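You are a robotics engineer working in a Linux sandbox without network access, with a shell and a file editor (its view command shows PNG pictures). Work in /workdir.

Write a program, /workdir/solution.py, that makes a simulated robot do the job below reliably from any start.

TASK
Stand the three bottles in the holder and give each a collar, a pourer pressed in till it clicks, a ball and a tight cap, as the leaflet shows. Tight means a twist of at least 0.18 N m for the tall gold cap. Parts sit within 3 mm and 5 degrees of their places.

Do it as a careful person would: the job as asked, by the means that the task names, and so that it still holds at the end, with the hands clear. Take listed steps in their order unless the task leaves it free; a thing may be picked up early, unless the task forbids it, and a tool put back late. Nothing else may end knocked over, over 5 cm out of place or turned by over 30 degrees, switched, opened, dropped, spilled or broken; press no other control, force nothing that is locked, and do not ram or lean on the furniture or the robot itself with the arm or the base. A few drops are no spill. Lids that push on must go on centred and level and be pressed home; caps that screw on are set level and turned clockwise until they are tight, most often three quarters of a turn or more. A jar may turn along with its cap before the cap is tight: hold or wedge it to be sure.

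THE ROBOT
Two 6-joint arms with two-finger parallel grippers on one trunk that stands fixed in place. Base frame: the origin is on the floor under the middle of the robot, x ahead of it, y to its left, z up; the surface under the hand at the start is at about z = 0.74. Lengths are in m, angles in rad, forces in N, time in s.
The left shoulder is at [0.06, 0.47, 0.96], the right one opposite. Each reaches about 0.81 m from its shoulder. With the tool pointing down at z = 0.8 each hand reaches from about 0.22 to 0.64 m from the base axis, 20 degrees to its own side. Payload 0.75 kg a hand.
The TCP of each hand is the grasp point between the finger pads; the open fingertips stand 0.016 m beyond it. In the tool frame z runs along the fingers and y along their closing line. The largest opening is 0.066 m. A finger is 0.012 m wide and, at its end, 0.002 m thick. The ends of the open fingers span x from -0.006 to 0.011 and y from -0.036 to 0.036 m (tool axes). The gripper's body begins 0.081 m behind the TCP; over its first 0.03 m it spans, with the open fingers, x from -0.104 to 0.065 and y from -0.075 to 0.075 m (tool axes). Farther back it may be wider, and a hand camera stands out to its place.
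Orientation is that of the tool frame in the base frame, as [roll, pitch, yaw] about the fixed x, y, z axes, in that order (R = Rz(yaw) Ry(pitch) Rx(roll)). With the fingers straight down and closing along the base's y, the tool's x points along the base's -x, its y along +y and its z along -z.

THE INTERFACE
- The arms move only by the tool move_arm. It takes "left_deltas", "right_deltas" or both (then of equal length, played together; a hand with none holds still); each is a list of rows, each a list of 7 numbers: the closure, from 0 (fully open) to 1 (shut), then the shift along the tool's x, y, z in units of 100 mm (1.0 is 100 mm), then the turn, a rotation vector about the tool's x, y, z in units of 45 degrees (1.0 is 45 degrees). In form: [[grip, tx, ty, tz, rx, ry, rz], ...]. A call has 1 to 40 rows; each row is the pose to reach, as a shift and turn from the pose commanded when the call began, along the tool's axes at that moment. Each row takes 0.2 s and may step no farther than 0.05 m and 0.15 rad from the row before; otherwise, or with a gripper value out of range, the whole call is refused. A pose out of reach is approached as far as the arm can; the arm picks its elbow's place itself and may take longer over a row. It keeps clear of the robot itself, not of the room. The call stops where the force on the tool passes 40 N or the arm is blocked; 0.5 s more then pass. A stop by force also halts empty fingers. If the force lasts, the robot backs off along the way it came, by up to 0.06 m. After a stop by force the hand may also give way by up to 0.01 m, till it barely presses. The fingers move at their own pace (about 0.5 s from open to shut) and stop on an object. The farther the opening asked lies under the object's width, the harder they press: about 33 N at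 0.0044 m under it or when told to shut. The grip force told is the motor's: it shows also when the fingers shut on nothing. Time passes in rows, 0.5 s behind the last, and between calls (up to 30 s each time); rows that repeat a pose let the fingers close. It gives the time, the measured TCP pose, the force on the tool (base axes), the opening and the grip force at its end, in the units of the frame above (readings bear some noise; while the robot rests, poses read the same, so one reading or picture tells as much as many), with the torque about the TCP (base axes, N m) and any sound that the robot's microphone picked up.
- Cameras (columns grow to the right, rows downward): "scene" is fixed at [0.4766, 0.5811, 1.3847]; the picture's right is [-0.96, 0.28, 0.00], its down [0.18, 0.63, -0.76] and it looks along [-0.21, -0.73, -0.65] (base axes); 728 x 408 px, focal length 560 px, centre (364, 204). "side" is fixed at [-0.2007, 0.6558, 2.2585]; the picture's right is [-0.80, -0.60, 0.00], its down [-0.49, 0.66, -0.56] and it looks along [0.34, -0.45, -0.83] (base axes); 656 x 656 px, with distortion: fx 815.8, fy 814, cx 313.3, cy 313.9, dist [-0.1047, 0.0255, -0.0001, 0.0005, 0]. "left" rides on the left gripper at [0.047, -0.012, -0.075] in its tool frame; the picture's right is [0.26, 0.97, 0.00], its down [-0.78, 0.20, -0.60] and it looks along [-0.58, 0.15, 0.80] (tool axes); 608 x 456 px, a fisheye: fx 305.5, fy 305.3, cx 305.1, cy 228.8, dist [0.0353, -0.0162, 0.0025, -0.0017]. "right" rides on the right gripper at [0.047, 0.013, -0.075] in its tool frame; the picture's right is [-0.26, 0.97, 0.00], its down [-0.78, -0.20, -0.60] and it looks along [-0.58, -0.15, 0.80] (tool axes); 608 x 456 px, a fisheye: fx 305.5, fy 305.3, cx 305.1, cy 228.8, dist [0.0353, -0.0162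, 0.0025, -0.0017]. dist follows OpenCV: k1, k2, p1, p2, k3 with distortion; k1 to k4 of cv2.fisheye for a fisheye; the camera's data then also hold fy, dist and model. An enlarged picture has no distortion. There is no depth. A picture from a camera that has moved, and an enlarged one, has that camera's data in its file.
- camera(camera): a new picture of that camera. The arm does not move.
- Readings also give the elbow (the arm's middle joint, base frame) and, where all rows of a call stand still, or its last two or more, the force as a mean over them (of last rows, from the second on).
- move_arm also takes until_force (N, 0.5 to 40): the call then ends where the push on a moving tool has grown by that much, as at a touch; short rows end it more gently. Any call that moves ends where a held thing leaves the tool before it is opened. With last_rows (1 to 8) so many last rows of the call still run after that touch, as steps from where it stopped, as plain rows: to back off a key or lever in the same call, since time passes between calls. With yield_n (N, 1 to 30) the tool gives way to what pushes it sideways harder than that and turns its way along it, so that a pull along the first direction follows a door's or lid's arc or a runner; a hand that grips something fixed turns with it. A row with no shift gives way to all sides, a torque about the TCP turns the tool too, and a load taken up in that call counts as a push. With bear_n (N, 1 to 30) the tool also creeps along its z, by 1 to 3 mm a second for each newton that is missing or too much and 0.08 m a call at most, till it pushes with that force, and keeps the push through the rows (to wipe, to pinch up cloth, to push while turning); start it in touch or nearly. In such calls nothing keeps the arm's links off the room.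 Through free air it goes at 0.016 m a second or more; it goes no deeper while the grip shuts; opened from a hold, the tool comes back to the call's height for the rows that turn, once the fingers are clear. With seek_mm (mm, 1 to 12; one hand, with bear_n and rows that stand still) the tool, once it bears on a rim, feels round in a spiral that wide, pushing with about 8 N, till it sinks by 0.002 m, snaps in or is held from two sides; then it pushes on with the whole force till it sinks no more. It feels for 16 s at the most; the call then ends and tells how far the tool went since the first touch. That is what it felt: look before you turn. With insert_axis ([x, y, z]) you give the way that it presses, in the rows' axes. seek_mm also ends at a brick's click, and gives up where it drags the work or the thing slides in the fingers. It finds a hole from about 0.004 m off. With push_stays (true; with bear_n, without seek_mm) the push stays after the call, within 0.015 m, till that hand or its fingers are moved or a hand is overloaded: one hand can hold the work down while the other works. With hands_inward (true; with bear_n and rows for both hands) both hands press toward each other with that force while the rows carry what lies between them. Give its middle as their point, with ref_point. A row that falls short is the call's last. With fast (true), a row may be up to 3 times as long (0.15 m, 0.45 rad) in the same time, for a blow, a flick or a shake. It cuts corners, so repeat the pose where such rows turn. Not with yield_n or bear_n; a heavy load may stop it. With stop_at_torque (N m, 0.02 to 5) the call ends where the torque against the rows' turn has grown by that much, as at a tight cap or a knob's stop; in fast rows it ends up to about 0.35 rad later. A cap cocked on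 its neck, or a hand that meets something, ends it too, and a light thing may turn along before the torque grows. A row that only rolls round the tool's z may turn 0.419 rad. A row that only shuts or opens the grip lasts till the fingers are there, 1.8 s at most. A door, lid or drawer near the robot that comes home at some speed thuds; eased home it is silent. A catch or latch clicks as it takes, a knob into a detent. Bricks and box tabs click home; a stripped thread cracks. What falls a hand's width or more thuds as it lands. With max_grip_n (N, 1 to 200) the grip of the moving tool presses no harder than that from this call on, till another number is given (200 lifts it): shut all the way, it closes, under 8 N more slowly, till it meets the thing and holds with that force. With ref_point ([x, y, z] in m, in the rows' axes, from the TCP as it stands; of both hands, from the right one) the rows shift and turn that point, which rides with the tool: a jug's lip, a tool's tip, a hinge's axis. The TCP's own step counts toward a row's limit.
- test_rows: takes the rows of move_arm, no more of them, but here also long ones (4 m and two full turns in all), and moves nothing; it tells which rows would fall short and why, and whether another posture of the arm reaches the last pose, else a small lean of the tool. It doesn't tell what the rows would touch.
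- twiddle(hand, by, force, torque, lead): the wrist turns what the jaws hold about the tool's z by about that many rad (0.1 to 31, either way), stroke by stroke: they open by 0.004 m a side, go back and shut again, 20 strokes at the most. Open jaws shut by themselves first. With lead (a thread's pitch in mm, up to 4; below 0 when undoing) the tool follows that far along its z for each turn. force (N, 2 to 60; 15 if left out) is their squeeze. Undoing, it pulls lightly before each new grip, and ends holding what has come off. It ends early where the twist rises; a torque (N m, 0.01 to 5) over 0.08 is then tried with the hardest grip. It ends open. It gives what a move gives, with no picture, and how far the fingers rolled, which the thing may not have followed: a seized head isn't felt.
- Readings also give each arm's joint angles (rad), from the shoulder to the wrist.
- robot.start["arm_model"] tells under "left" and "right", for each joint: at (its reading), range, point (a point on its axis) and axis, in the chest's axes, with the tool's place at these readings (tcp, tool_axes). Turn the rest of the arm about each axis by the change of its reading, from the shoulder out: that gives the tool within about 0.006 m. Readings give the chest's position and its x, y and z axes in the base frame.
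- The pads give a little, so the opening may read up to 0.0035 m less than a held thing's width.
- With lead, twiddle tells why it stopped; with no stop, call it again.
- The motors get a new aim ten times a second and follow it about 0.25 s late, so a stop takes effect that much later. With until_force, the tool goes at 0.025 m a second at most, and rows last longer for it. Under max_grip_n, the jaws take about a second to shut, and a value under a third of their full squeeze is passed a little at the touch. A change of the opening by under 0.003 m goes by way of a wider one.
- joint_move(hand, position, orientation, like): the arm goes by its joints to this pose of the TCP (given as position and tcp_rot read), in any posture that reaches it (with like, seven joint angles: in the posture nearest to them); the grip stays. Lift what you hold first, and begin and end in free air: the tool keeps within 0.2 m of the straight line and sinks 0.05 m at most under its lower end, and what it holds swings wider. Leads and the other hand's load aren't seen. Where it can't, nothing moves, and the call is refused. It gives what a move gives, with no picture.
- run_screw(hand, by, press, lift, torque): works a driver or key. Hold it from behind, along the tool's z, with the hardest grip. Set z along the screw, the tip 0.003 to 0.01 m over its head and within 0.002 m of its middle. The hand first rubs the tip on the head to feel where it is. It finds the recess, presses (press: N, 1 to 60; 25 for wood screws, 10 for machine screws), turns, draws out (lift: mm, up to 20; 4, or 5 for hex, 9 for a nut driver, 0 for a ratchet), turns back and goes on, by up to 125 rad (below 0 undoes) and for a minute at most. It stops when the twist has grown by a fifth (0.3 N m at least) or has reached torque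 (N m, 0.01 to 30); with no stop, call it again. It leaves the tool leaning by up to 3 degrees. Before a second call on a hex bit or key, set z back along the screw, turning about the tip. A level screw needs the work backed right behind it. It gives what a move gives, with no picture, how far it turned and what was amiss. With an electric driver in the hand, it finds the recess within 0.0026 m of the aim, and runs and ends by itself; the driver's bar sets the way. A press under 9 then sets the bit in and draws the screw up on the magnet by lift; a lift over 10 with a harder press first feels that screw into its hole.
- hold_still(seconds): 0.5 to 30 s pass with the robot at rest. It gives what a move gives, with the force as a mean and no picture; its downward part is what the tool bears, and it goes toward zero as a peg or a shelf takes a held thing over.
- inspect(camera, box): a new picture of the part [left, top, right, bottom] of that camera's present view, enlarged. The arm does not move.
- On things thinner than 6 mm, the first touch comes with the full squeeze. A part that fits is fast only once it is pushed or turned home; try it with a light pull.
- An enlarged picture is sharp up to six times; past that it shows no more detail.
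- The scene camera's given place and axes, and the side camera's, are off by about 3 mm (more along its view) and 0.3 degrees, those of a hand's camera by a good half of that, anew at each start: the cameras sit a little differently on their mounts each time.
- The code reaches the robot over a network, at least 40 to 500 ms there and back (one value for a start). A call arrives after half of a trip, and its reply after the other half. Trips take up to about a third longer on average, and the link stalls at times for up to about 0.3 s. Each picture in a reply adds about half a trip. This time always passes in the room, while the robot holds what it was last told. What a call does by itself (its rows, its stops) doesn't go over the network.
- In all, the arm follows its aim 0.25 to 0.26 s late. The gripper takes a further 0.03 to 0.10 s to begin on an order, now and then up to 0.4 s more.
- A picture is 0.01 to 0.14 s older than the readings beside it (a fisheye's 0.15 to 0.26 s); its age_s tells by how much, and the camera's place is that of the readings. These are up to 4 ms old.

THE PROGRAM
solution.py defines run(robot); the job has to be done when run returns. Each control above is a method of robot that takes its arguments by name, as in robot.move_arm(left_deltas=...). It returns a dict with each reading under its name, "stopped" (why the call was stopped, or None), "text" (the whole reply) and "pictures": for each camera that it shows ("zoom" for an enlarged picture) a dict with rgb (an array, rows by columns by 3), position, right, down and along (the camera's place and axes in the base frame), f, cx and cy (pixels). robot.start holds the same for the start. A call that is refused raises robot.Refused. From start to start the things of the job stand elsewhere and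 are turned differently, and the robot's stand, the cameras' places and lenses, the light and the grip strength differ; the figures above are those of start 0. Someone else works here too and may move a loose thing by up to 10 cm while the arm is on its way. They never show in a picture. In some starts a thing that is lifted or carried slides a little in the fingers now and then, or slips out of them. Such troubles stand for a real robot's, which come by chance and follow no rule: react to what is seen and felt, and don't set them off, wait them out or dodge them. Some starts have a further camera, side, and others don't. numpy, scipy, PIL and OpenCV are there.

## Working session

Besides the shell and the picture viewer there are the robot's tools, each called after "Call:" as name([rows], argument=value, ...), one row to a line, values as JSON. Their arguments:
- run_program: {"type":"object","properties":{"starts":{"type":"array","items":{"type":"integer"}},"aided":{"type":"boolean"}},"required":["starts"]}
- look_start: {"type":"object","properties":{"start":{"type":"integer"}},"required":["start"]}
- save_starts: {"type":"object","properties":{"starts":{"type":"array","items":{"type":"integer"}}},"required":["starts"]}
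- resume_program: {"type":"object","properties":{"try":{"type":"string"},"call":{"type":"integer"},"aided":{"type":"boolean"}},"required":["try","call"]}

Start 0 reads:
time: 0.0
left_position: [0.3425, 0.0912, 1.0407]
left_tcp_rot: [3.131, -0.009, 3.14]
left_contact_force: [0.1, 0.8, -0.5]
left_wrist_torque: [-0.02, 0.01, -0.01]
left_gripper_width: 0.0661
left_gripper_force: 0.1
left_joint angles: [0.93, 0.421, 0.0, 1.045, 0.0, 1.689, 0.927]
left_elbow: [0.1659, 0.3278, 1.2092]
right_position: [0.3146, -0.1627, 1.0445]
right_tcp_rot: [-3.135, -0.007, -3.141]
right_contact_force: [-0.4, 0.9, -0.2]
right_wrist_torque: [-0.02, -0.04, -0.02]
right_gripper_width: 0.0661
right_gripper_force: 0.1
right_joint angles: [0.878, 0.141, 0.0, 1.443, 0.0, 1.567, 0.878]
right_elbow: [0.1248, -0.392, 1.2491]
chest position: [-0.0002, -0.0001, 0.96]
chest axes: [[1.0, -0.0002, 0.0], [0.0002, 1.0, 0.0], [0.0, 0.0, 1.0]]
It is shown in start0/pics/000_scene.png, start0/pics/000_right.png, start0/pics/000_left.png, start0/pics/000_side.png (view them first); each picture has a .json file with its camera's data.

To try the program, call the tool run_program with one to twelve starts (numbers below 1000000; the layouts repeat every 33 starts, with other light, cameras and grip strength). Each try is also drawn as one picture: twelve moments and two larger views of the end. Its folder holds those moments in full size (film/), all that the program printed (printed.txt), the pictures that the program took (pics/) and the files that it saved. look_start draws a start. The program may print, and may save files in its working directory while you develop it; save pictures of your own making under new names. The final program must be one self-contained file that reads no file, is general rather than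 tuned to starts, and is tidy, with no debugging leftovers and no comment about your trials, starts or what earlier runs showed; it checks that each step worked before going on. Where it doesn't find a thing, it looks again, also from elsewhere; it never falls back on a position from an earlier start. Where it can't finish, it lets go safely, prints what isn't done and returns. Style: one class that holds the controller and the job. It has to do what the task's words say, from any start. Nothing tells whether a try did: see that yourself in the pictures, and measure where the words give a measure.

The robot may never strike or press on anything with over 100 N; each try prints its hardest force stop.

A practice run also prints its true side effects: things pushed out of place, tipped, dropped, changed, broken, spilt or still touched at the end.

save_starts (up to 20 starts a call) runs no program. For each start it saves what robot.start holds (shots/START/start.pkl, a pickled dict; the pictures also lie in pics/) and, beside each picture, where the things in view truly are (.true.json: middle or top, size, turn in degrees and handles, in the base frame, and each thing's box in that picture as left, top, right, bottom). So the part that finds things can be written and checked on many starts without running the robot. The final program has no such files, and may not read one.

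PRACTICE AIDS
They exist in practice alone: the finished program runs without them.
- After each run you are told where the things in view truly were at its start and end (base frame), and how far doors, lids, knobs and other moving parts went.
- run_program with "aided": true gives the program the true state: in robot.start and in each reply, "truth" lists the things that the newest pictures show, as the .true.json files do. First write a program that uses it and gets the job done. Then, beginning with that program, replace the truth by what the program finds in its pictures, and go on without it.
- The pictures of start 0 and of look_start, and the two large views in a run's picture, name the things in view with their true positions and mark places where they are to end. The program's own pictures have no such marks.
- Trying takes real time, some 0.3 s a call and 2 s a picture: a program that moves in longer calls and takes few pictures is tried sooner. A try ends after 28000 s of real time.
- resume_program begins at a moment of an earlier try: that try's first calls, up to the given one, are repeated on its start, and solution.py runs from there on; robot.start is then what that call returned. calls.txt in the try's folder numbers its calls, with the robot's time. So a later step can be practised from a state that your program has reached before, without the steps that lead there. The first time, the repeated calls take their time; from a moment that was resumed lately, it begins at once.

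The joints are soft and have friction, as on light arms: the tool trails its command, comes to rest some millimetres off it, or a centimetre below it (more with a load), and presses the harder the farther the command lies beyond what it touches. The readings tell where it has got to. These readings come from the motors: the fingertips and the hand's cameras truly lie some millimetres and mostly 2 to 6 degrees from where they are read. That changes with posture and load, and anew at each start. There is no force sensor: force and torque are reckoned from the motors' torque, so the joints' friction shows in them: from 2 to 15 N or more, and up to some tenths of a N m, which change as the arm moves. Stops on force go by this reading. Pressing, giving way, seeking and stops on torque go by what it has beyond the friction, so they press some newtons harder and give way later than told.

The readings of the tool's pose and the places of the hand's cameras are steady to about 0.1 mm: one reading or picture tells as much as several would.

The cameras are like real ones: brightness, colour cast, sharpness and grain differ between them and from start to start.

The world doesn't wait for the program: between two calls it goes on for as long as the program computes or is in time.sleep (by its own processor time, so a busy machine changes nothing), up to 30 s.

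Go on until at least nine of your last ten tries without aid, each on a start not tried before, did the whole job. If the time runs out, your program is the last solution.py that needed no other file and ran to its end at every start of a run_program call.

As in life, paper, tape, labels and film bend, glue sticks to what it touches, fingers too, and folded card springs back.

```bash
cd /workdir; ls -laR . | head -60; cat start0/pics/*.json; nproc; free -g; python -V; pip list 2>/dev/null
```

```text
.:
total 16
drwxr-xr-x  4 agent agent 4096 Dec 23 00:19 .
drwxr-xr-x 22 root  root  4096 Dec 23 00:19 ..
drwxr-xr-x  2 agent agent 4096 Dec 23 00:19 pics
drwxr-xr-x  3 agent agent 4096 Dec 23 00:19 start0

./pics:
total 8
drwxr-xr-x 2 agent agent 4096 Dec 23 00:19 .
drwxr-xr-x 4 agent agent 4096 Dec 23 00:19 ..

./start0:
total 12
drwxr-xr-x 3 agent agent 4096 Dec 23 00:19 .
drwxr-xr-x 4 agent agent 4096 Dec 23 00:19 ..
drwxr-xr-x 2 agent agent 4096 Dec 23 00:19 pics

./start0/pics:
total 1632
drwxr-xr-x 2 agent agent   4096 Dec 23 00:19 .
drwxr-xr-x 3 agent agent   4096 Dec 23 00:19 ..
-rw-r--r-- 1 agent agent    272 Jan  1  1970 000_left.json
-rw-r--r-- 1 agent agent 347169 Jan  1  1970 000_left.png
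-rw-r--r-- 1 agent agent    277 Jan  1  1970 000_right.json
-rw-r--r-- 1 agent agent 346288 Jan  1  1970 000_right.png
-rw-r--r-- 1 agent agent    196 Jan  1  1970 000_scene.json
-rw-r--r-- 1 agent agent 408335 Jan  1  1970 000_scene.png
-rw-r--r-- 1 agent agent    278 Jan  1  1970 000_side.json
-rw-r--r-- 1 agent agent 536819 Jan  1  1970 000_side.png
{"position": [0.2967, 0.0791, 1.1167], "right": [-0.2524, 0.9676, 0.0113], "down": [0.7808, 0.1967, 0.5931], "along": [0.5716, 0.1584, -0.805], "f": 305.5, "cx": 305.1, "cy": 228.8, "fy": 305.3, "dist": [0.0353, -0.0162, 0.0025, -0.0017], "model": "fisheye", "age_s": 0.2}{"position": [0.2683, -0.1497, 1.1193], "right": [0.2575, 0.9662, -0.0102], "down": [0.7788, -0.2013, 0.5941], "along": [0.572, -0.1609, -0.8043], "f": 305.5, "cx": 305.1, "cy": 228.8, "fy": 305.3, "dist": [0.0353, -0.0162, 0.0025, -0.0017], "model": "fisheye", "age_s": 0.219}{"position": [0.4766, 0.5811, 1.3847], "right": [-0.961, 0.2764, 0.0], "down": [0.1802, 0.6265, -0.7583], "along": [-0.2096, -0.7288, -0.6519], "f": 560.5, "cx": 364.0, "cy": 204.0, "age_s": 0.14}{"position": [-0.2007, 0.6558, 2.2585], "right": [-0.8014, -0.5981, 0.0], "down": [-0.495, 0.6634, -0.5611], "along": [0.3356, -0.4497, -0.8277], "f": 815.8, "cx": 313.3, "cy": 313.9, "fy": 814.0, "dist": [-0.1047, 0.0255, -0.0001, 0.0005, 0], "model": "radial", "age_s": 0.134}2
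               total        used        free      shared  buff/cache   available
Mem:               3           0           3           0           0           3
Swap:              0           0           0
Python 3.13.15
```

View /workdir/start0/pics/000_scene.png

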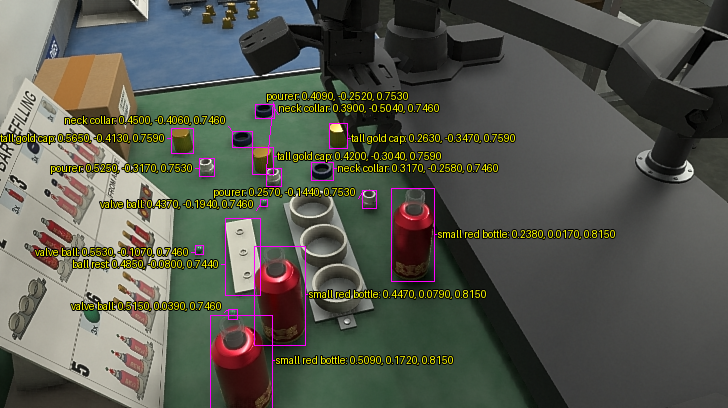

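View /workdir/start0/pics/000_right.png

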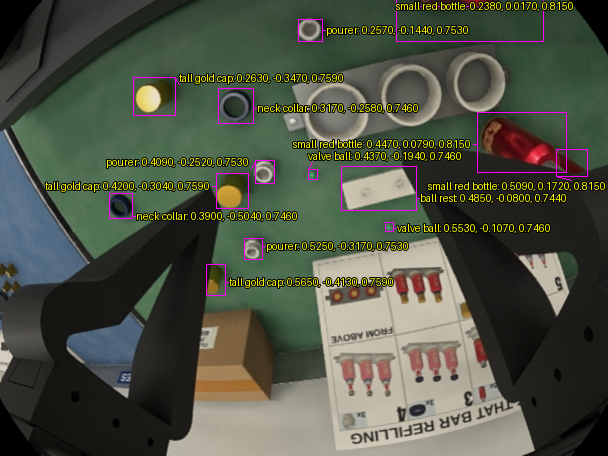

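View /workdir/start0/pics/000_left.png

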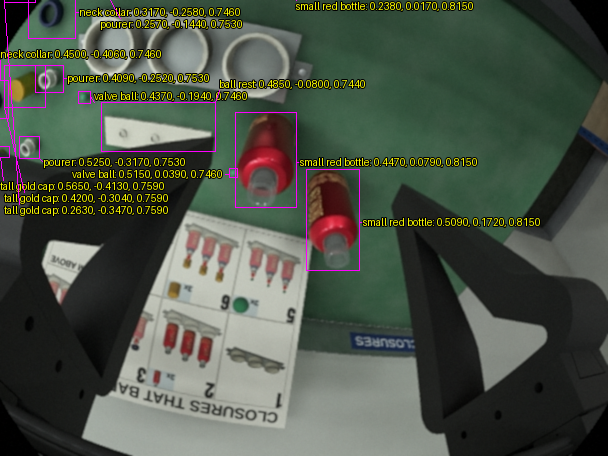

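View /workdir/start0/pics/000_side.png

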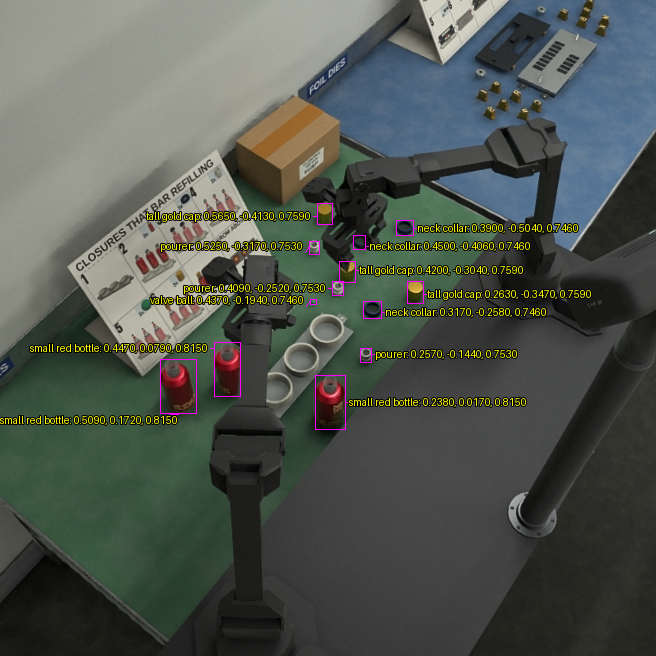

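Call:
save_starts(starts=[0,1,2,3,4,5,6,7,8,9,10,11,12,13,14,15,16,17,18,19])

```text
shots/0: start.pkl, pics/000_scene.true.json, pics/000_right.true.json, pics/000_left.true.json, pics/000_side.true.json
shots/1: start.pkl, pics/000_scene.true.json, pics/000_right.true.json, pics/000_left.true.json, pics/000_side.true.json
shots/2: start.pkl, pics/000_scene.true.json, pics/000_right.true.json, pics/000_left.true.json, pics/000_side.true.json
shots/3: start.pkl, pics/000_scene.true.json, pics/000_right.true.json, pics/000_left.true.json, pics/000_side.true.json
shots/4: start.pkl, pics/000_scene.true.json, pics/000_right.true.json, pics/000_left.true.json, pics/000_side.true.json
shots/5: start.pkl, pics/000_scene.true.json, pics/000_right.true.json, pics/000_left.true.json, pics/000_side.true.json
shots/6: start.pkl, pics/000_scene.true.json, pics/000_right.true.json, pics/000_left.true.json, pics/000_side.true.json
shots/7: start.pkl, pics/000_scene.true.json, pics/000_right.true.json, pics/000_left.true.json, pics/000_side.true.json
shots/8: start.pkl, pics/000_scene.true.json, pics/000_right.true.json, pics/000_left.true.json, pics/000_side.true.json
shots/9: start.pkl, pics/000_scene.true.json, pics/000_right.true.json, pics/000_left.true.json, pics/000_side.true.json
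shots/10: start.pkl, pics/000_scene.true.json, pics/000_right.true.json, pics/000_left.true.json, pics/000_side.true.json
shots/11: start.pkl, pics/000_scene.true.json, pics/000_right.true.json, pics/000_left.true.json, pics/000_side.true.json
shots/12: start.pkl, pics/000_scene.true.json, pics/000_right.true.json, pics/000_left.true.json, pics/000_side.true.json
shots/13: start.pkl, pics/000_scene.true.json, pics/000_right.true.json, pics/000_left.true.json, pics/000_side.true.json
shots/14: start.pkl, pics/000_scene.true.json, pics/000_right.true.json, pics/000_left.true.json, pics/000_side.true.json
shots/15: start.pkl, pics/000_scene.true.json, pics/000_right.true.json, pics/000_left.true.json, pics/000_side.true.json
shots/16: start.pkl, pics/000_scene.true.json, pics/000_right.true.json, pics/000_left.true.json, pics/000_side.true.json
shots/17: start.pkl, pics/000_scene.true.json, pics/000_right.true.json, pics/000_left.true.json, pics/000_side.true.json
shots/18: start.pkl, pics/000_scene.true.json, pics/000_right.true.json, pics/000_left.true.json, pics/000_side.true.json
shots/19: start.pkl, pics/000_scene.true.json, pics/000_right.true.json, pics/000_left.true.json, pics/000_side.true.json
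```

```bash
cd /workdir; ls shots/0 shots/0/pics; cat shots/0/pics/000_scene.true.json; echo; python -c "
import pickle
s=pickle.load(open('shots/0/start.pkl','rb'))
for k,v in s.items():
    if k=='pictures':
        for c,p in v.items(): print(c,{a:(b if a!='rgb' else b.shape) for a,b in p.items()})
    else: print(k,repr(v))
"; python -c "
import numpy, scipy, cv2, PIL; print(numpy.__version__, scipy.__version__, cv2.__version__, PIL.__version__)
import pkgutil; print([m.name for m in pkgutil.iter_modules() if 'site-packages' in str(m.module_finder)])"; which gcc g++ cc
```

```text
shots/0:
pics
start.pkl

shots/0/pics:
000_left.json
000_left.png
000_left.true.json
000_right.json
000_right.png
000_right.true.json
000_scene.json
000_scene.png
000_scene.true.json
000_side.json
000_side.png
000_side.true.json
{"time_s": 0.0, "things": [{"name": "small red bottle", "centre": [0.509, 0.172, 0.815], "size": [0.059, 0.059, 0.15], "yaw": -25.0, "tilt": 0, "foot_top_z": [0.74, 0.89], "box": [210, 315, 272, 408]}, {"name": "neck collar", "centre": [0.317, -0.258, 0.746], "size": [0.04, 0.04, 0.013], "yaw": -42.0, "tilt": 0, "foot_top_z": [0.74, 0.753], "box": [311, 162, 333, 180]}, {"name": "valve ball", "centre": [0.437, -0.194, 0.746], "size": [0.013, 0.013, 0.013], "yaw": -162.0, "tilt": 0, "foot_top_z": [0.74, 0.753], "box": [260, 199, 267, 206]}, {"name": "small red bottle", "centre": [0.238, 0.017, 0.815], "size": [0.059, 0.059, 0.15], "yaw": -108.0, "tilt": 0, "foot_top_z": [0.74, 0.89], "box": [391, 188, 434, 281]}, {"name": "neck collar", "centre": [0.39, -0.504, 0.746], "size": [0.04, 0.04, 0.013], "yaw": -143.0, "tilt": 0, "foot_top_z": [0.74, 0.753], "box": [255, 104, 274, 118]}, {"name": "valve ball", "centre": [0.515, 0.039, 0.746], "size": [0.013, 0.013, 0.013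], "yaw": 129.0, "tilt": 0, "foot_top_z": [0.74, 0.753], "box": [228, 309, 237, 319]}, {"name": "small red bottle", "centre": [0.447, 0.079, 0.815], "size": [0.059, 0.059, 0.15], "yaw": 71.0, "tilt": 0, "foot_top_z": [0.74, 0.89], "box": [254, 246, 305, 345]}, {"name": "neck collar", "centre": [0.45, -0.406, 0.746], "size": [0.04, 0.04, 0.013], "yaw": 27.0, "tilt": 0, "foot_top_z": [0.74, 0.753], "box": [232, 131, 252, 147]}, {"name": "valve ball", "centre": [0.553, -0.107, 0.746], "size": [0.013, 0.013, 0.013], "yaw": -100.0, "tilt": 0, "foot_top_z": [0.74, 0.753], "box": [195, 245, 203, 254]}, {"name": "pourer", "centre": [0.257, -0.144, 0.753], "size": [0.026, 0.026, 0.027], "yaw": 143.0, "tilt": 0, "foot_top_z": [0.74, 0.767], "box": [362, 190, 376, 208]}, {"name": "tall gold cap", "centre": [0.565, -0.413, 0.759], "size": [0.035, 0.035, 0.039], "yaw": 127.0, "tilt": 0, "foot_top_z": [0.74, 0.779], "box": [171, 128, 193, 153]}, {"name": "pourer", "centre": [0.525, -0.317, 0.753], "size": [0.026, 0.026, 0.027], "yaw": -3.0, "tilt": 0, "foot_top_z": [0.74, 0.767], "box": [199, 158, 214, 176]}, {"name": "tall gold cap", "centre": [0.42, -0.304, 0.759], "size": [0.035, 0.035, 0.039], "yaw": -87.0, "tilt": 0, "foot_top_z": [0.74, 0.779], "box": [252, 147, 273, 174]}, {"name": "pourer", "centre": [0.409, -0.252, 0.753], "size": [0.026, 0.026, 0.027], "yaw": -12.0, "tilt": 0, "foot_top_z": [0.74, 0.767], "box": [266, 168, 281, 186]}, {"name": "tall gold cap", "centre": [0.263, -0.347, 0.759], "size": [0.035, 0.035, 0.039], "yaw": 118.0, "tilt": 0, "foot_top_z": [0.74, 0.779], "box": [329, 123, 347, 148]}, {"name": "ball rest", "centre": [0.485, -0.08, 0.744], "size": [0.16, 0.044, 0.009], "yaw": -90.0, "tilt": 0, "foot_top_z": [0.74, 0.749], "box": [225, 218, 260, 295]}]}
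stopped None
text 'time: 0.0\nleft_position: [0.3425, 0.0912, 1.0407]\nleft_tcp_rot: [3.131, -0.009, 3.14]\nleft_contact_force: [0.1, 0.8, -0.5]\nleft_wrist_torque: [-0.02, 0.01, -0.01]\nleft_gripper_width: 0.0661\nleft_gripper_force: 0.1\nleft_joint angles: [0.93, 0.421, 0.0, 1.045, 0.0, 1.689, 0.927]\nleft_elbow: [0.1659, 0.3278, 1.2092]\nright_position: [0.3146, -0.1627, 1.0445]\nright_tcp_rot: [-3.135, -0.007, -3.141]\nright_contact_force: [-0.4, 0.9, -0.2]\nright_wrist_torque: [-0.02, -0.04, -0.02]\nright_gripper_width: 0.0661\nright_gripper_force: 0.1\nright_joint angles: [0.878, 0.141, 0.0, 1.443, 0.0, 1.567, 0.878]\nright_elbow: [0.1248, -0.392, 1.2491]\nchest position: [-0.0002, -0.0001, 0.96]\nchest axes: [[1.0, -0.0002, 0.0], [0.0002, 1.0, 0.0], [0.0, 0.0, 1.0]]'
time 0.0
left_position [0.3425, 0.0912, 1.0407]
left_tcp_rot [3.131, -0.009, 3.14]
left_contact_force [0.1, 0.8, -0.5]
left_wrist_torque [-0.02, 0.01, -0.01]
left_gripper_width 0.0661
left_gripper_force 0.1
left_joint angles [0.93, 0.421, 0.0, 1.045, 0.0, 1.689, 0.927]
left_elbow [0.1659, 0.3278, 1.2092]
right_position [0.3146, -0.1627, 1.0445]
right_tcp_rot [-3.135, -0.007, -3.141]
right_contact_force [-0.4, 0.9, -0.2]
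right_wrist_torque [-0.02, -0.04, -0.02]
right_gripper_width 0.0661
right_gripper_force 0.1
right_joint angles [0.878, 0.141, 0.0, 1.443, 0.0, 1.567, 0.878]
right_elbow [0.1248, -0.392, 1.2491]
chest position [-0.0002, -0.0001, 0.96]
chest axes [[1.0, -0.0002, 0.0], [0.0002, 1.0, 0.0], [0.0, 0.0, 1.0]]
scene {'position': array([0.4766, 0.5811, 1.3847]), 'right': array([-0.961 ,  0.2764,  0.    ]), 'down': array([ 0.1802,  0.6265, -0.7583]), 'along': array([-0.2096, -0.7288, -0.6519]), 'f': 560.5, 'cx': 364.0, 'cy': 204.0, 'age_s': 0.14, 'rgb': (408, 728, 3)}
right {'position': array([ 0.2683, -0.1497,  1.1193]), 'right': array([ 0.2575,  0.9662, -0.0102]), 'down': array([ 0.7788, -0.2013,  0.5941]), 'along': array([ 0.572 , -0.1609, -0.8043]), 'f': 305.5, 'cx': 305.1, 'cy': 228.8, 'fy': 305.3, 'dist': array([ 0.0353, -0.0162,  0.0025, -0.0017]), 'model': 'fisheye', 'age_s': 0.219, 'rgb': (456, 608, 3)}
left {'position': array([0.2967, 0.0791, 1.1167]), 'right': array([-0.2524,  0.9676,  0.0113]), 'down': array([0.7808, 0.1967, 0.5931]), 'along': array([ 0.5716,  0.1584, -0.805 ]), 'f': 305.5, 'cx': 305.1, 'cy': 228.8, 'fy': 305.3, 'dist': array([ 0.0353, -0.0162,  0.0025, -0.0017]), 'model': 'fisheye', 'age_s': 0.2, 'rgb': (456, 608, 3)}
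side {'position': array([-0.2007,  0.6558,  2.2585]), 'right': array([-0.8014, -0.5981,  0.    ]), 'down': array([-0.495 ,  0.6634, -0.5611]), 'along': array([ 0.3356, -0.4497, -0.8277]), 'f': 815.8, 'cx': 313.3, 'cy': 313.9, 'fy': 814.0, 'dist': array([-1.047e-01,  2.550e-02, -1.000e-04,  5.000e-04,  0.000e+00]), 'model': 'radial', 'age_s': 0.134, 'rgb': (656, 656, 3)}
arm_model {'left': {'at': [0.92991, 0.4208, 0.0, 1.04615, 0.0007, 1.6893, 0.92712], 'range': [[-3.05433, 3.05433], [-1.81514, 1.22173], [0.0, 0.0], [0.03491, 3.10669], [-3.05433, 3.05433], [-1.8326, 2.19911], [-3.05433, 3.05433]], 'point': [[0.06, 0.47, -0.0481], [0.06, 0.47, 0.0], [0.06, 0.47, 0.0], [0.1658, 0.3282, 0.2495], [0.2847, 0.1688, 0.2702], [0.3442, 0.089, 0.2806], [0.3432, 0.0902, 0.1759]], 'axis': [[0.0, 0.0, -1.0], [0.8015, 0.598, 0.0], [0.0, 0.0, 0.0], [0.8015, 0.598, 0.0], [-0.5947, 0.7972, -0.1037], [0.8016, 0.5979, -0.0006], [0.0092, -0.0113, 0.9999]], 'slides': [False, False, False, False, False, False, False], 'tcp': [0.3424, 0.0913, 0.0809], 'tool_axes': [[-1.0, 0.0019, 0.0085], [0.002, 0.9999, 0.0113], [-0.0084, 0.0113, -0.9999]]}, 'right': {'at': [0.8786, 0.14207, 0.0, 1.44286, 0.00087, 1.56731, 0.87738], 'range': [[-3.05433, 3.05433], [-1.81514, 1.22173], [0.0, 0.0], [0.03491, 3.10669], [-3.05433, 3.05433], [-1.8326, 2.19911], [-3.05433, 3.05433]], 'point': [[0.06, -0.47, -0.048], [0.06, -0.47, 0.0], [0.06, -0.47, 0.0], [0.1248, -0.3919, 0.2885], [0.2524, -0.2379, 0.2857], [0.3162, -0.161, 0.2843], [0.3154, -0.1618, 0.1795]], 'axis': [[0.0, 0.0, 1.0], [-0.7698, 0.6382, 0.0], [0.0, 0.0, 0.0], [-0.7698, 0.6382, 0.0], [0.6382, 0.7698, -0.0142], [-0.7698, 0.6382, 0.0008], [-0.0074, -0.0077, -0.9999]], 'slides': [False, False, False, False, False, False, False], 'tcp': [0.3148, -0.1625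, 0.0845], 'tool_axes': [[-1.0, -0.0004, 0.0067], [-0.0004, 1.0, -0.0077], [-0.0067, -0.0077, -0.9999]]}}
2.3.5 1.16.1 4.12.0 12.3.0
['OpenGL', 'PIL', 'absl', 'etils', 'fsspec', 'glfw', 'importlib_resources', 'mujoco', 'numpy', 'scipy', 'typing_extensions', 'zipp']which: no gcc in (/usr/local/sbin:/usr/local/bin:/usr/sbin:/usr/bin:/sbin:/bin)
which: no g++ in (/usr/local/sbin:/usr/local/bin:/usr/sbin:/usr/bin:/sbin:/bin)
which: no cc in (/usr/local/sbin:/usr/local/bin:/usr/sbin:/usr/bin:/sbin:/bin)
```

Call:
save_starts(starts=[20,21,22])

```text
shots/20: start.pkl, pics/000_scene.true.json, pics/000_right.true.json, pics/000_left.true.json, pics/000_side.true.json
shots/21: start.pkl, pics/000_scene.true.json, pics/000_right.true.json, pics/000_left.true.json, pics/000_side.true.json
shots/22: start.pkl, pics/000_scene.true.json, pics/000_right.true.json, pics/000_left.true.json, pics/000_side.true.json
```

```bash
cd /workdir; mkdir -p tmp; cat > tmp/mont.py <<'E'
import pickle, numpy as np, cv2, sys
from PIL import Image
def mont(ims, cols, size=None):
    h=max(i.shape[0] for i in ims); w=max(i.shape[1] for i in ims)
    rows=(len(ims)+cols-1)//cols
    out=np.zeros((rows*h,cols*w,3),np.uint8)
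    for k,i in enumerate(ims):
        out[k//cols*h:k//cols*h+i.shape[0],k%cols*w:k%cols*w+i.shape[1]]=i
    return out
if __name__=='__main__':
    S=[pickle.load(open(f'shots/{i}/start.pkl','rb')) for i in range(23)]
    for i,s in enumerate(S):
        p=s['pictures']['scene']
        print(i,list(s['pictures']),p['position'],p['along'],p['f'],p['rgb'].shape,p.get('dist'),s['pictures']['left']['f'],s['pictures']['left']['rgb'].shape,s['pictures']['left'].get('model'),s['left_position'],s['right_position'],s['chest position'],s['chest axes'][0])
    Image.fromarray(mont([s['pictures']['scene']['rgb'] for s in S[:8]],2)).save('tmp/m1.png')
    Image.fromarray(mont([s['pictures']['scene']['rgb'] for s in S[8:16]],2)).save('tmp/m2.png')
E
python tmp/mont.py
```

```text
0 ['scene', 'right', 'left', 'side'] [0.4766 0.5811 1.3847] [-0.2096 -0.7288 -0.6519] 560.5 (408, 728, 3) None 305.5 (456, 608, 3) fisheye [0.3425, 0.0912, 1.0407] [0.3146, -0.1627, 1.0445] [-0.0002, -0.0001, 0.96] [1.0, -0.0002, 0.0]
1 ['scene', 'right', 'left', 'side'] [-0.2533  0.7563  1.8471] [ 0.4718 -0.5352 -0.7007] 560.5 (408, 728, 3) None 305.5 (456, 608, 3) fisheye [0.3362, 0.1118, 1.0083] [0.2636, -0.1213, 1.0872] [-0.0, -0.0, 0.9599] [1.0, 0.0, 0.0]
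2 ['scene', 'right', 'left', 'side'] [ 0.086  -0.1305  1.8177] [ 0.1902 -0.0488 -0.9805] 407.0 (408, 728, 3) None 305.5 (456, 608, 3) fisheye [0.29, 0.0141, 1.043] [0.4502, -0.3663, 1.013] [0.0, -0.0, 0.96] [1.0, 0.0, 0.0]
3 ['scene', 'right', 'left', 'side'] [ 0.172  -0.1335  1.8695] [ 0.1622 -0.0247 -0.9865] 445.8 (408, 728, 3) None 305.5 (456, 608, 3) fisheye [0.346, 0.0765, 1.0011] [0.346, -0.2358, 1.0513] [-0.0, -0.0001, 0.96] [1.0, -0.0002, 0.0]
4 ['scene', 'right', 'left', 'side'] [ 0.1709 -0.1959  1.8198] [ 0.2286  0.0781 -0.9704] 470.3 (408, 728, 3) None 305.5 (456, 608, 3) fisheye [0.2786, 0.0801, 1.0677] [0.4481, -0.3007, 1.0138] [0.0, 0.0002, 0.9599] [1.0, 0.0, 0.0]
5 ['scene', 'right', 'left', 'side'] [-0.1666  0.0565  2.1057] [ 0.3769 -0.044  -0.9252] 560.5 (408, 728, 3) None 305.5 (456, 608, 3) fisheye [0.3159, 0.1593, 1.0766] [0.3422, -0.0918, 1.0261] [0.0002, 0.0001, 0.96] [1.0, -0.0002, 0.0]
6 ['scene', 'right', 'left', 'side'] [ 0.1559 -0.1162  1.829 ] [ 0.1888 -0.039  -0.9812] 355.4 (408, 728, 3) None 305.5 (456, 608, 3) fisheye [0.2873, 0.0397, 1.0423] [0.4128, -0.3741, 1.0538] [-0.0001, -0.0001, 0.9601] [1.0, -0.0002, 0.0]
7 ['scene', 'right', 'left', 'side'] [ 0.112  -0.3163  1.8403] [ 0.2802  0.2535 -0.9259] 507.3 (408, 728, 3) None 305.5 (456, 608, 3) fisheye [0.2772, 0.0861, 1.0716] [0.381, -0.1726, 0.986] [0.0001, 0.0001, 0.96] [1.0, -0.0002, 0.0]
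8 ['scene', 'right', 'left', 'side'] [ 0.1744 -0.3392  1.782 ] [ 0.1921  0.2907 -0.9374] 379.8 (408, 728, 3) None 305.5 (456, 608, 3) fisheye [0.2678, 0.1121, 1.0629] [0.4143, -0.2484, 1.0152] [-0.0001, -0.0, 0.9601] [1.0, -0.0002, 0.0]
9 ['scene', 'right', 'left', 'side'] [ 0.5805 -0.1435  2.1697] [-0.2003  0.0755 -0.9768] 560.5 (408, 728, 3) None 305.5 (456, 608, 3) fisheye [0.3183, 0.1554, 1.0539] [0.3389, -0.1039, 1.0322] [0.0002, 0.0001, 0.9599] [1.0, -0.0002, 0.0]
10 ['scene', 'right', 'left', 'side'] [ 0.2185 -0.411   1.9109] [ 0.1385  0.2372 -0.9615] 397.6 (408, 728, 3) None 305.5 (456, 608, 3) fisheye [0.2809, 0.0717, 1.0593] [0.2928, -0.7497, 1.0723] [-0.0001, -0.0, 0.9599] [1.0, -0.0002, 0.0]
11 ['scene', 'right', 'left', 'side'] [-0.1411 -0.0336  2.1522] [ 0.3609 -0.0111 -0.9325] 560.5 (408, 728, 3) None 305.5 (456, 608, 3) fisheye [0.2808, 0.0742, 1.0848] [0.365, -0.2043, 1.0467] [0.0, -0.0, 0.9599] [1.0, -0.0002, 0.0]
12 ['scene', 'right', 'left', 'side'] [ 0.0215 -0.4859  2.1394] [ 0.171   0.2759 -0.9458] 560.5 (408, 728, 3) None 305.5 (456, 608, 3) fisheye [0.2783, 0.0815, 1.0615] [0.3145, -0.1631, 1.0881] [-0.0, -0.0001, 0.96] [1.0, -0.0002, 0.0]
13 ['scene', 'right', 'left', 'side'] [-0.0034 -0.8716  1.8962] [ 0.2854  0.5919 -0.7538] 542.5 (408, 728, 3) None 305.5 (456, 608, 3) fisheye [0.2792, 0.0792, 1.0748] [0.3762, -0.1824, 1.0099] [-0.0002, 0.0001, 0.9601] [1.0, -0.0002, 0.0]
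14 ['scene', 'right', 'left', 'side'] [ 0.0042 -0.4176  2.0841] [ 0.283   0.2641 -0.922 ] 560.5 (408, 728, 3) None 305.5 (456, 608, 3) fisheye [0.3347, 0.1165, 1.0505] [0.3177, -0.1561, 1.0444] [-0.0001, 0.0001, 0.96] [1.0, -0.0002, 0.0]
15 ['scene', 'right', 'left', 'side'] [ 0.1474 -0.2359  1.763 ] [ 0.2428  0.1526 -0.958 ] 392.3 (408, 728, 3) None 305.5 (456, 608, 3) fisheye [0.2674, 0.1129, 1.0682] [0.3196, -0.1528, 1.046] [-0.0, -0.0001, 0.9599] [1.0, -0.0002, 0.0]
16 ['scene', 'right', 'left', 'side'] [ 0.1843 -0.3662  1.8532] [ 0.1103  0.2158 -0.9702] 439.8 (408, 728, 3) None 305.5 (456, 608, 3) fisheye [0.3536, 0.0141, 0.9582] [0.3851, -0.2944, 1.0558] [0.0, -0.0, 0.9599] [1.0, -0.0002, 0.0]
17 ['scene', 'right', 'left', 'side'] [ 0.1322 -0.0966  1.8943] [ 0.2466  0.1262 -0.9609] 560.5 (408, 728, 3) None 305.5 (456, 608, 3) fisheye [0.4798, 0.343, 0.9923] [0.3464, -0.0727, 1.0227] [-0.0001, -0.0001, 0.9601] [1.0, -0.0002, 0.0]
18 ['scene', 'right', 'left', 'side'] [0.1622 0.0052 1.7995] [ 0.1531 -0.0999 -0.9832] 387.9 (408, 728, 3) None 305.5 (456, 608, 3) fisheye [0.3539, 0.0005, 0.986] [0.3522, -0.3664, 1.0585] [-0.0, -0.0, 0.96] [1.0, 0.0, 0.0]
19 ['scene', 'right', 'left', 'side'] [0.451  0.0996 1.8515] [-0.0963 -0.115  -0.9887] 479.0 (408, 728, 3) None 305.5 (456, 608, 3) fisheye [0.3377, 0.1062, 1.0239] [0.3142, -0.163, 1.0702] [0.0, -0.0, 0.9601] [1.0, -0.0002, 0.0]
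20 ['scene', 'right', 'left', 'side'] [0.4232 0.0449 1.7877] [-0.0348 -0.0807 -0.9961] 468.8 (408, 728, 3) None 305.5 (456, 608, 3) fisheye [0.3271, 0.1352, 1.0407] [0.3165, -0.1591, 1.0822] [-0.0, 0.0001, 0.9599] [1.0, -0.0002, 0.0]
21 ['scene', 'right', 'left', 'side'] [ 0.4138 -0.3884  2.1562] [-0.0411  0.2084 -0.9772] 483.1 (408, 728, 3) None 305.5 (456, 608, 3) fisheye [0.2642, 0.1197, 1.0855] [0.2725, -0.0986, 1.0668] [0.0, 0.0001, 0.96] [1.0, 0.0, 0.0]
22 ['scene', 'right', 'left', 'side'] [ 0.1735 -0.1362  1.8679] [ 0.22    0.0039 -0.9755] 513.8 (408, 728, 3) None 305.5 (456, 608, 3) fisheye [0.3324, 0.1228, 1.0344] [0.3087, -0.174, 1.0836] [0.0002, -0.0001, 0.96] [1.0, -0.0002, 0.0]
```

View /workdir/tmp/m1.png

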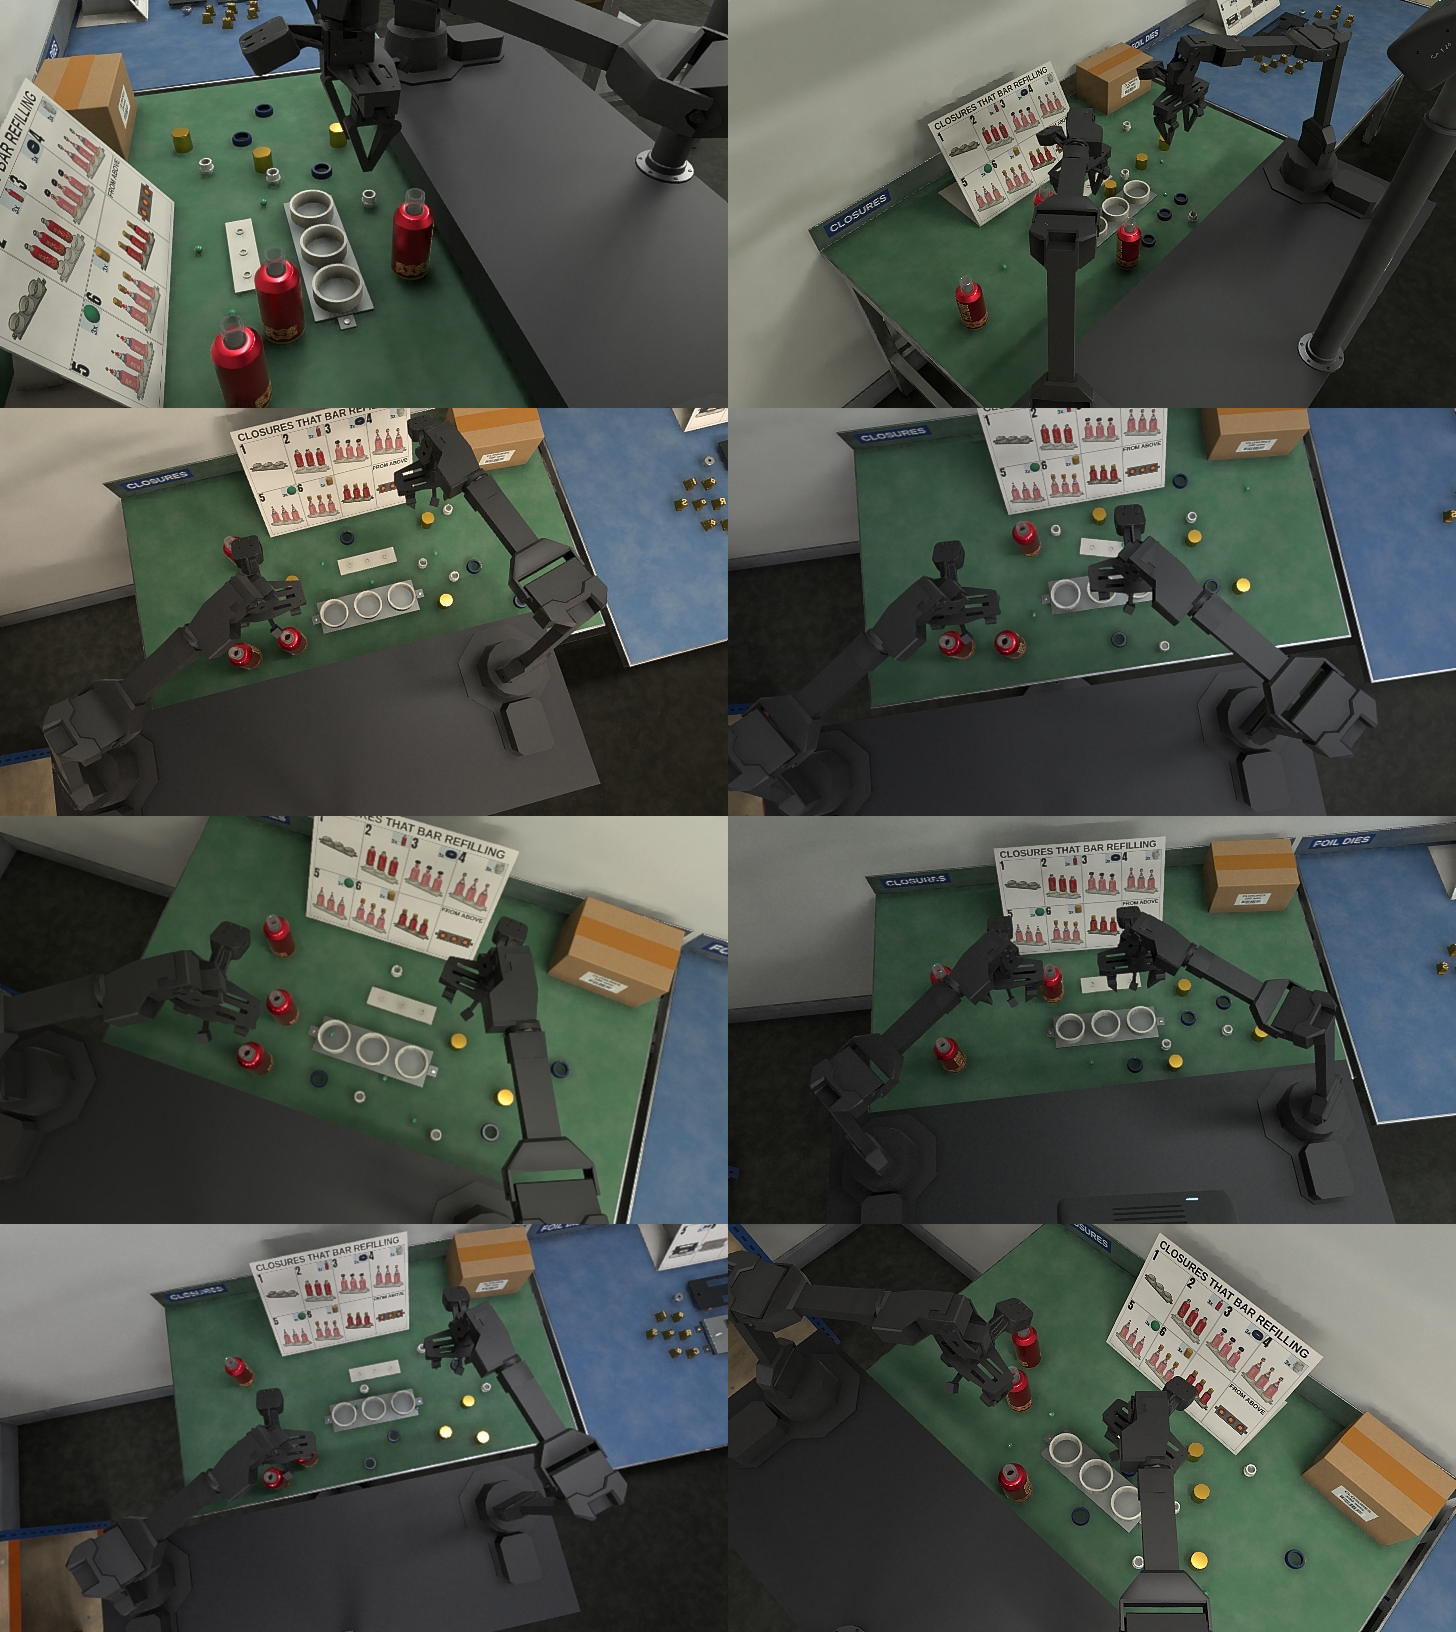

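View /workdir/tmp/m2.png

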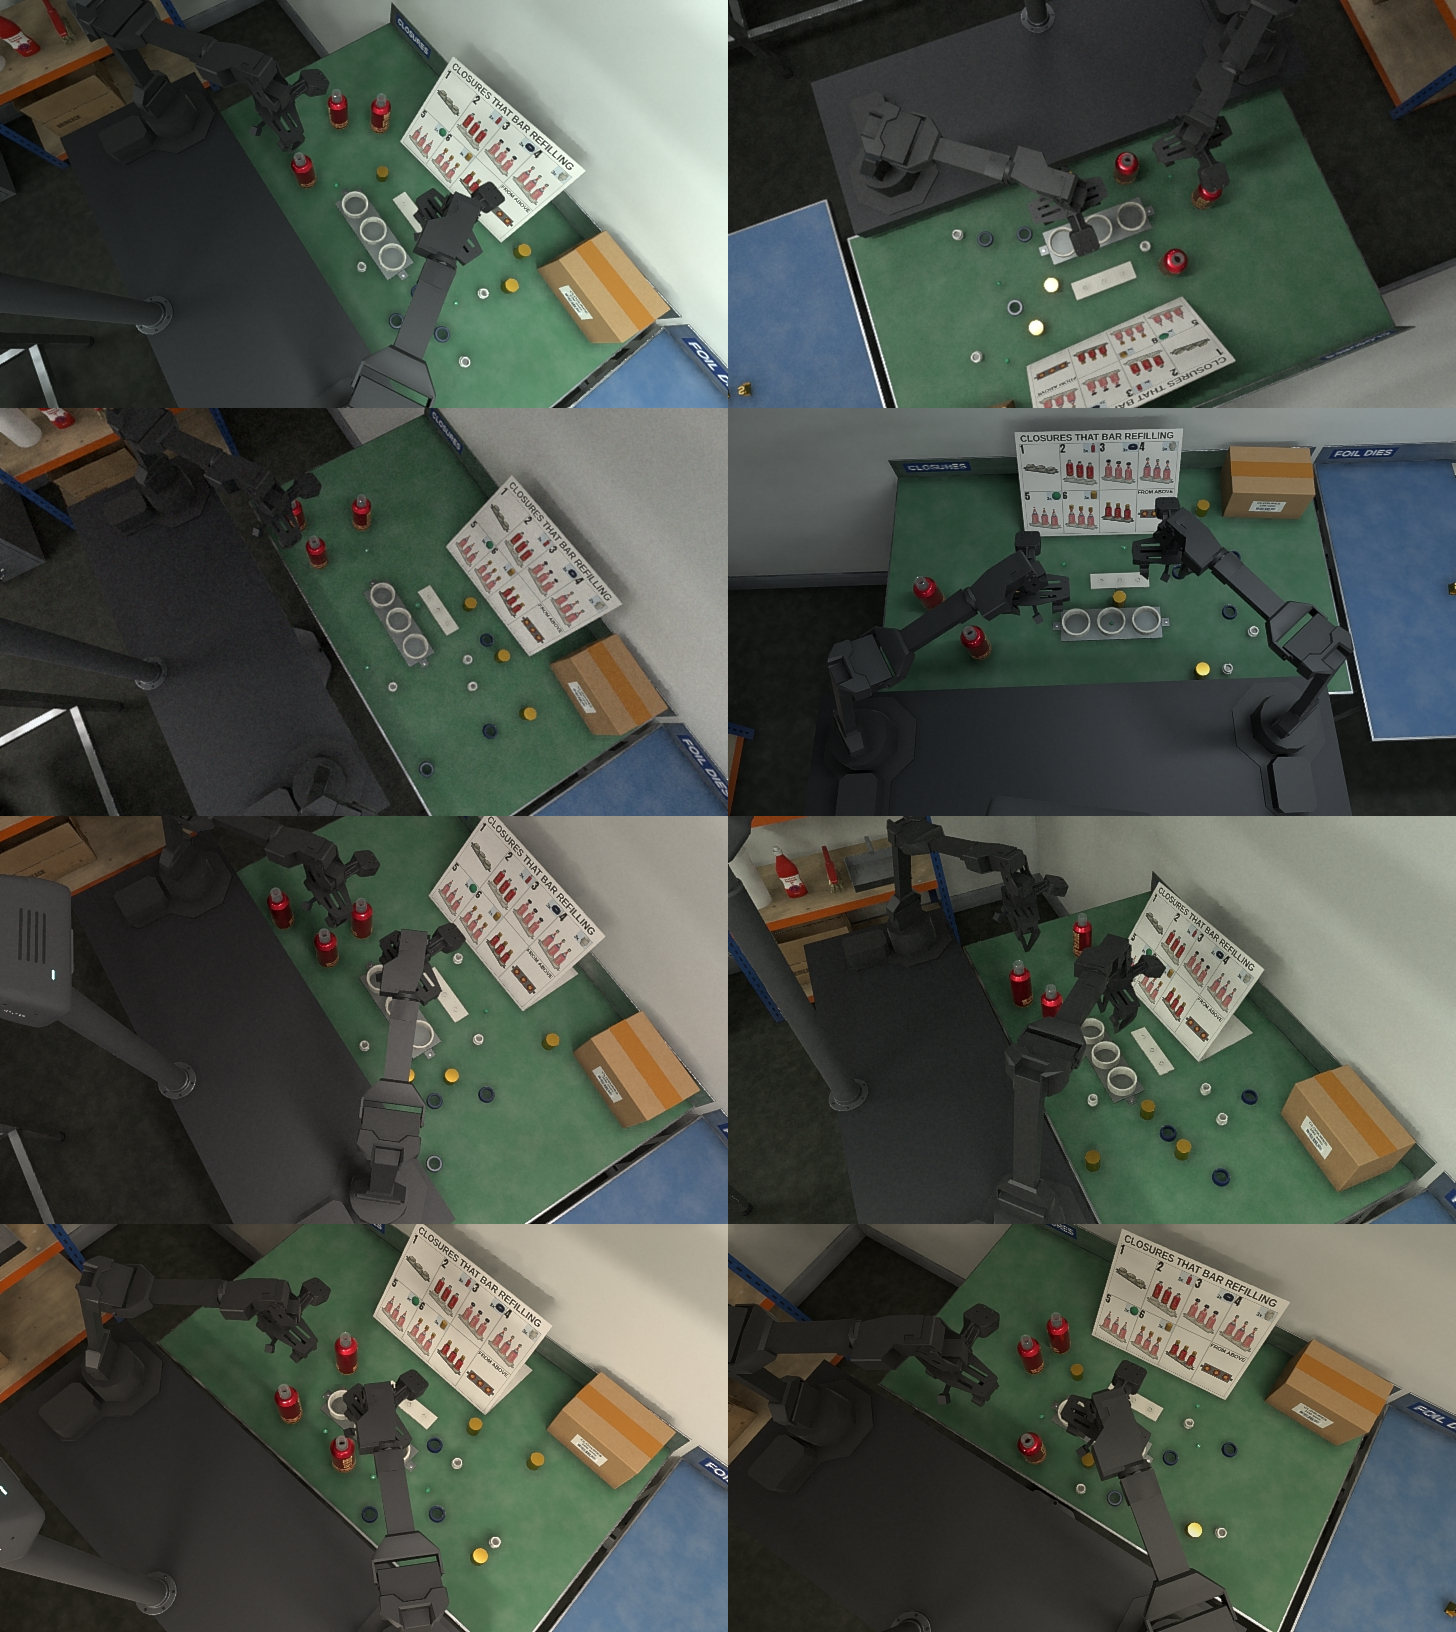

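```bash
cd /workdir; cat > tmp/truth.py <<'E'
import json,glob,numpy as np
def things(i):
    out={}
    for f in glob.glob(f'/workdir/shots/{i}/pics/*.true.json'):
        for t in json.load(open(f))['things']:
            out[(t['name'],tuple(t.get('centre',t.get('top'))))]=t
    return out
if __name__=='__main__':
    A={}
    for i in range(23):
        T=things(i)
        s=''
        for n in ['ball rest','small red bottle','valve ball']:
            s+=' | '+n[-4:]+' '+' '.join('(%.2f,%.2f%s)'%(c[0],c[1],(',%.3f'%c[2] if n=='valve ball' and c[2]>0.747 else (',%d'%T[(m,c)]['yaw'] if n=='ball rest' else ''))) for m,c in T if m==n)
        print(i,len(T),s)
        for (n,c),t in T.items(): A.setdefault(n,[]).append(list(c)+t['size']+[t.get('tilt',0)])
    for n,a in A.items():
        a=np.array(a); print(n,len(a),a.min(0),a.max(0))
E
python tmp/truth.py
```

```text
0 16  | rest (0.48,-0.08,-90) | ttle (0.51,0.17) (0.24,0.02) (0.45,0.08) | ball (0.44,-0.19) (0.52,0.04) (0.55,-0.11)
1 16  | rest (0.54,-0.13,-90) | ttle (0.43,0.38) (0.28,0.01) (0.52,0.06) | ball (0.50,0.23) (0.35,-0.25) (0.44,-0.36)
2 16  | rest (0.43,-0.23,-90) | ttle (0.26,0.01) (0.52,0.09) (0.25,0.13) | ball (0.37,-0.23) (0.46,-0.11) (0.41,-0.42)
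3 16  | rest (0.52,-0.24,-104) | ttle (0.30,0.04) (0.32,0.16) (0.55,-0.03) | ball (0.52,-0.27,0.752) (0.37,-0.02) (0.63,-0.62)
4 16  | rest (0.48,-0.18,-90) | ttle (0.53,0.14) (0.25,0.08) (0.38,0.07) | ball (0.31,-0.20) (0.24,-0.29) (0.36,-0.05,0.752)
5 16  | rest (0.48,-0.08,-90) | ttle (0.50,0.35) (0.31,0.34) (0.47,0.08) | ball (0.53,0.07) (0.49,-0.35) (0.27,-0.00)
6 16  | rest (0.54,-0.23,-90) | ttle (0.31,0.02) (0.26,0.12) (0.59,0.17) | ball (0.51,0.07) (0.43,-0.15,0.752) (0.39,-0.33,0.752)
7 16  | rest (0.48,-0.13,-90) | ttle (0.48,0.23) (0.23,0.01) (0.38,0.16) | ball (0.41,0.08) (0.28,0.10) (0.33,-0.43)
8 16  | rest (0.48,-0.13,-90) | ttle (0.29,0.14) (0.48,0.26) (0.57,0.18) | ball (0.43,-0.38) (0.55,-0.13) (0.35,0.08)
9 16  | rest (0.48,-0.08,-90) | ttle (0.51,0.09) (0.38,0.23) (0.25,0.07) | ball (0.29,0.18) (0.40,-0.33) (0.58,-0.37)
10 15  | rest  | ttle (0.35,0.24) (0.35,0.10) (0.53,0.14) | ball (0.50,0.05) (0.31,-0.27) (0.54,-0.19)
11 16  | rest (0.48,-0.13,-90) | ttle (0.47,0.16) (0.30,0.24) (0.44,0.37) | ball (0.54,0.02) (0.36,-0.10,0.752) (0.58,-0.15)
12 16  | rest (0.48,-0.13,-90) | ttle (0.28,0.13) (0.40,0.15) (0.23,0.29) | ball (0.37,-0.06,0.752) (0.55,-0.23) (0.43,-0.12)
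13 16  | rest (0.54,-0.13,-90) | ttle (0.33,0.07) (0.29,0.20) (0.53,0.31) | ball (0.27,-0.10) (0.30,-0.06) (0.48,0.06)
14 16  | rest (0.54,-0.08,-90) | ttle (0.30,-0.07) (0.31,0.13) (0.51,0.12) | ball (0.32,-0.15) (0.33,0.03) (0.39,-0.27)
15 16  | rest (0.54,-0.13,-90) | ttle (0.48,0.17) (0.57,0.14) (0.27,0.02) | ball (0.61,-0.29) (0.51,-0.34) (0.36,0.06)
16 16  | rest  | ttle (0.40,0.10) (0.27,0.01) (0.25,0.16) | ball (0.39,-0.03) (0.24,-0.06) (0.23,-0.15)
17 16  | rest (0.48,-0.03,-90) | ttle (0.29,0.16) (0.48,0.34) (0.49,0.45) | ball (0.28,0.08) (0.26,-0.18) (0.45,-0.21)
18 16  | rest (0.58,-0.13,-90) | ttle (0.35,0.22) (0.39,-0.16) (0.38,0.03) | ball (0.32,0.12) (0.46,-0.29) (0.38,-0.41)
19 16  | rest (0.48,-0.18,-90) | ttle (0.47,-0.04) (0.48,0.24) (0.35,0.16) | ball (0.44,-0.14) (0.27,-0.08) (0.19,-0.13)
20 16  | rest (0.48,-0.13,-90) | ttle (0.41,0.15) (0.52,0.20) (0.56,0.01) | ball (0.23,-0.07) (0.44,0.06) (0.44,-0.08)
21 16  | rest (0.54,-0.13,-90) | ttle (0.29,0.04) (0.46,0.09) (0.44,0.27) | ball (0.29,-0.14) (0.69,-0.36) (0.58,0.03)
22 16  | rest (0.58,-0.18,-90) | ttle (0.37,0.13) (0.51,0.06) (0.58,0.18) | ball (0.44,-0.33) (0.56,-0.06) (0.57,-0.31)
small red bottle 69 [ 0.225 -0.157  0.815  0.059  0.059  0.15   0.   ] [0.595 0.448 0.815 0.059 0.059 0.15  0.   ]
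neck collar 69 [ 0.215 -0.605  0.746  0.04   0.04   0.013  0.   ] [0.681 0.143 0.746 0.04  0.04  0.013 0.   ]
valve ball 69 [ 0.191 -0.624  0.746  0.013  0.013  0.013  0.   ] [6.92e-01 2.32e-01 7.52e-01 1.30e-02 1.30e-02 1.30e-02 1.63e+02]
pourer 69 [ 0.222 -0.582  0.753  0.026  0.026  0.027  0.   ] [0.677 0.048 0.753 0.026 0.026 0.027 0.   ]
tall gold cap 69 [ 0.21  -0.613  0.759  0.035  0.035  0.039  0.   ] [0.694 0.044 0.759 0.035 0.035 0.039 0.   ]
ball rest 21 [ 0.435 -0.241  0.744  0.16   0.044  0.009  0.   ] [ 0.585 -0.03   0.744  0.16   0.044  0.009  0.   ]
leaflet 1 [ 0.63  -0.066  0.873  0.42   0.193  0.265  0.   ] [ 0.63  -0.066  0.873  0.42   0.193  0.265  0.   ]
```

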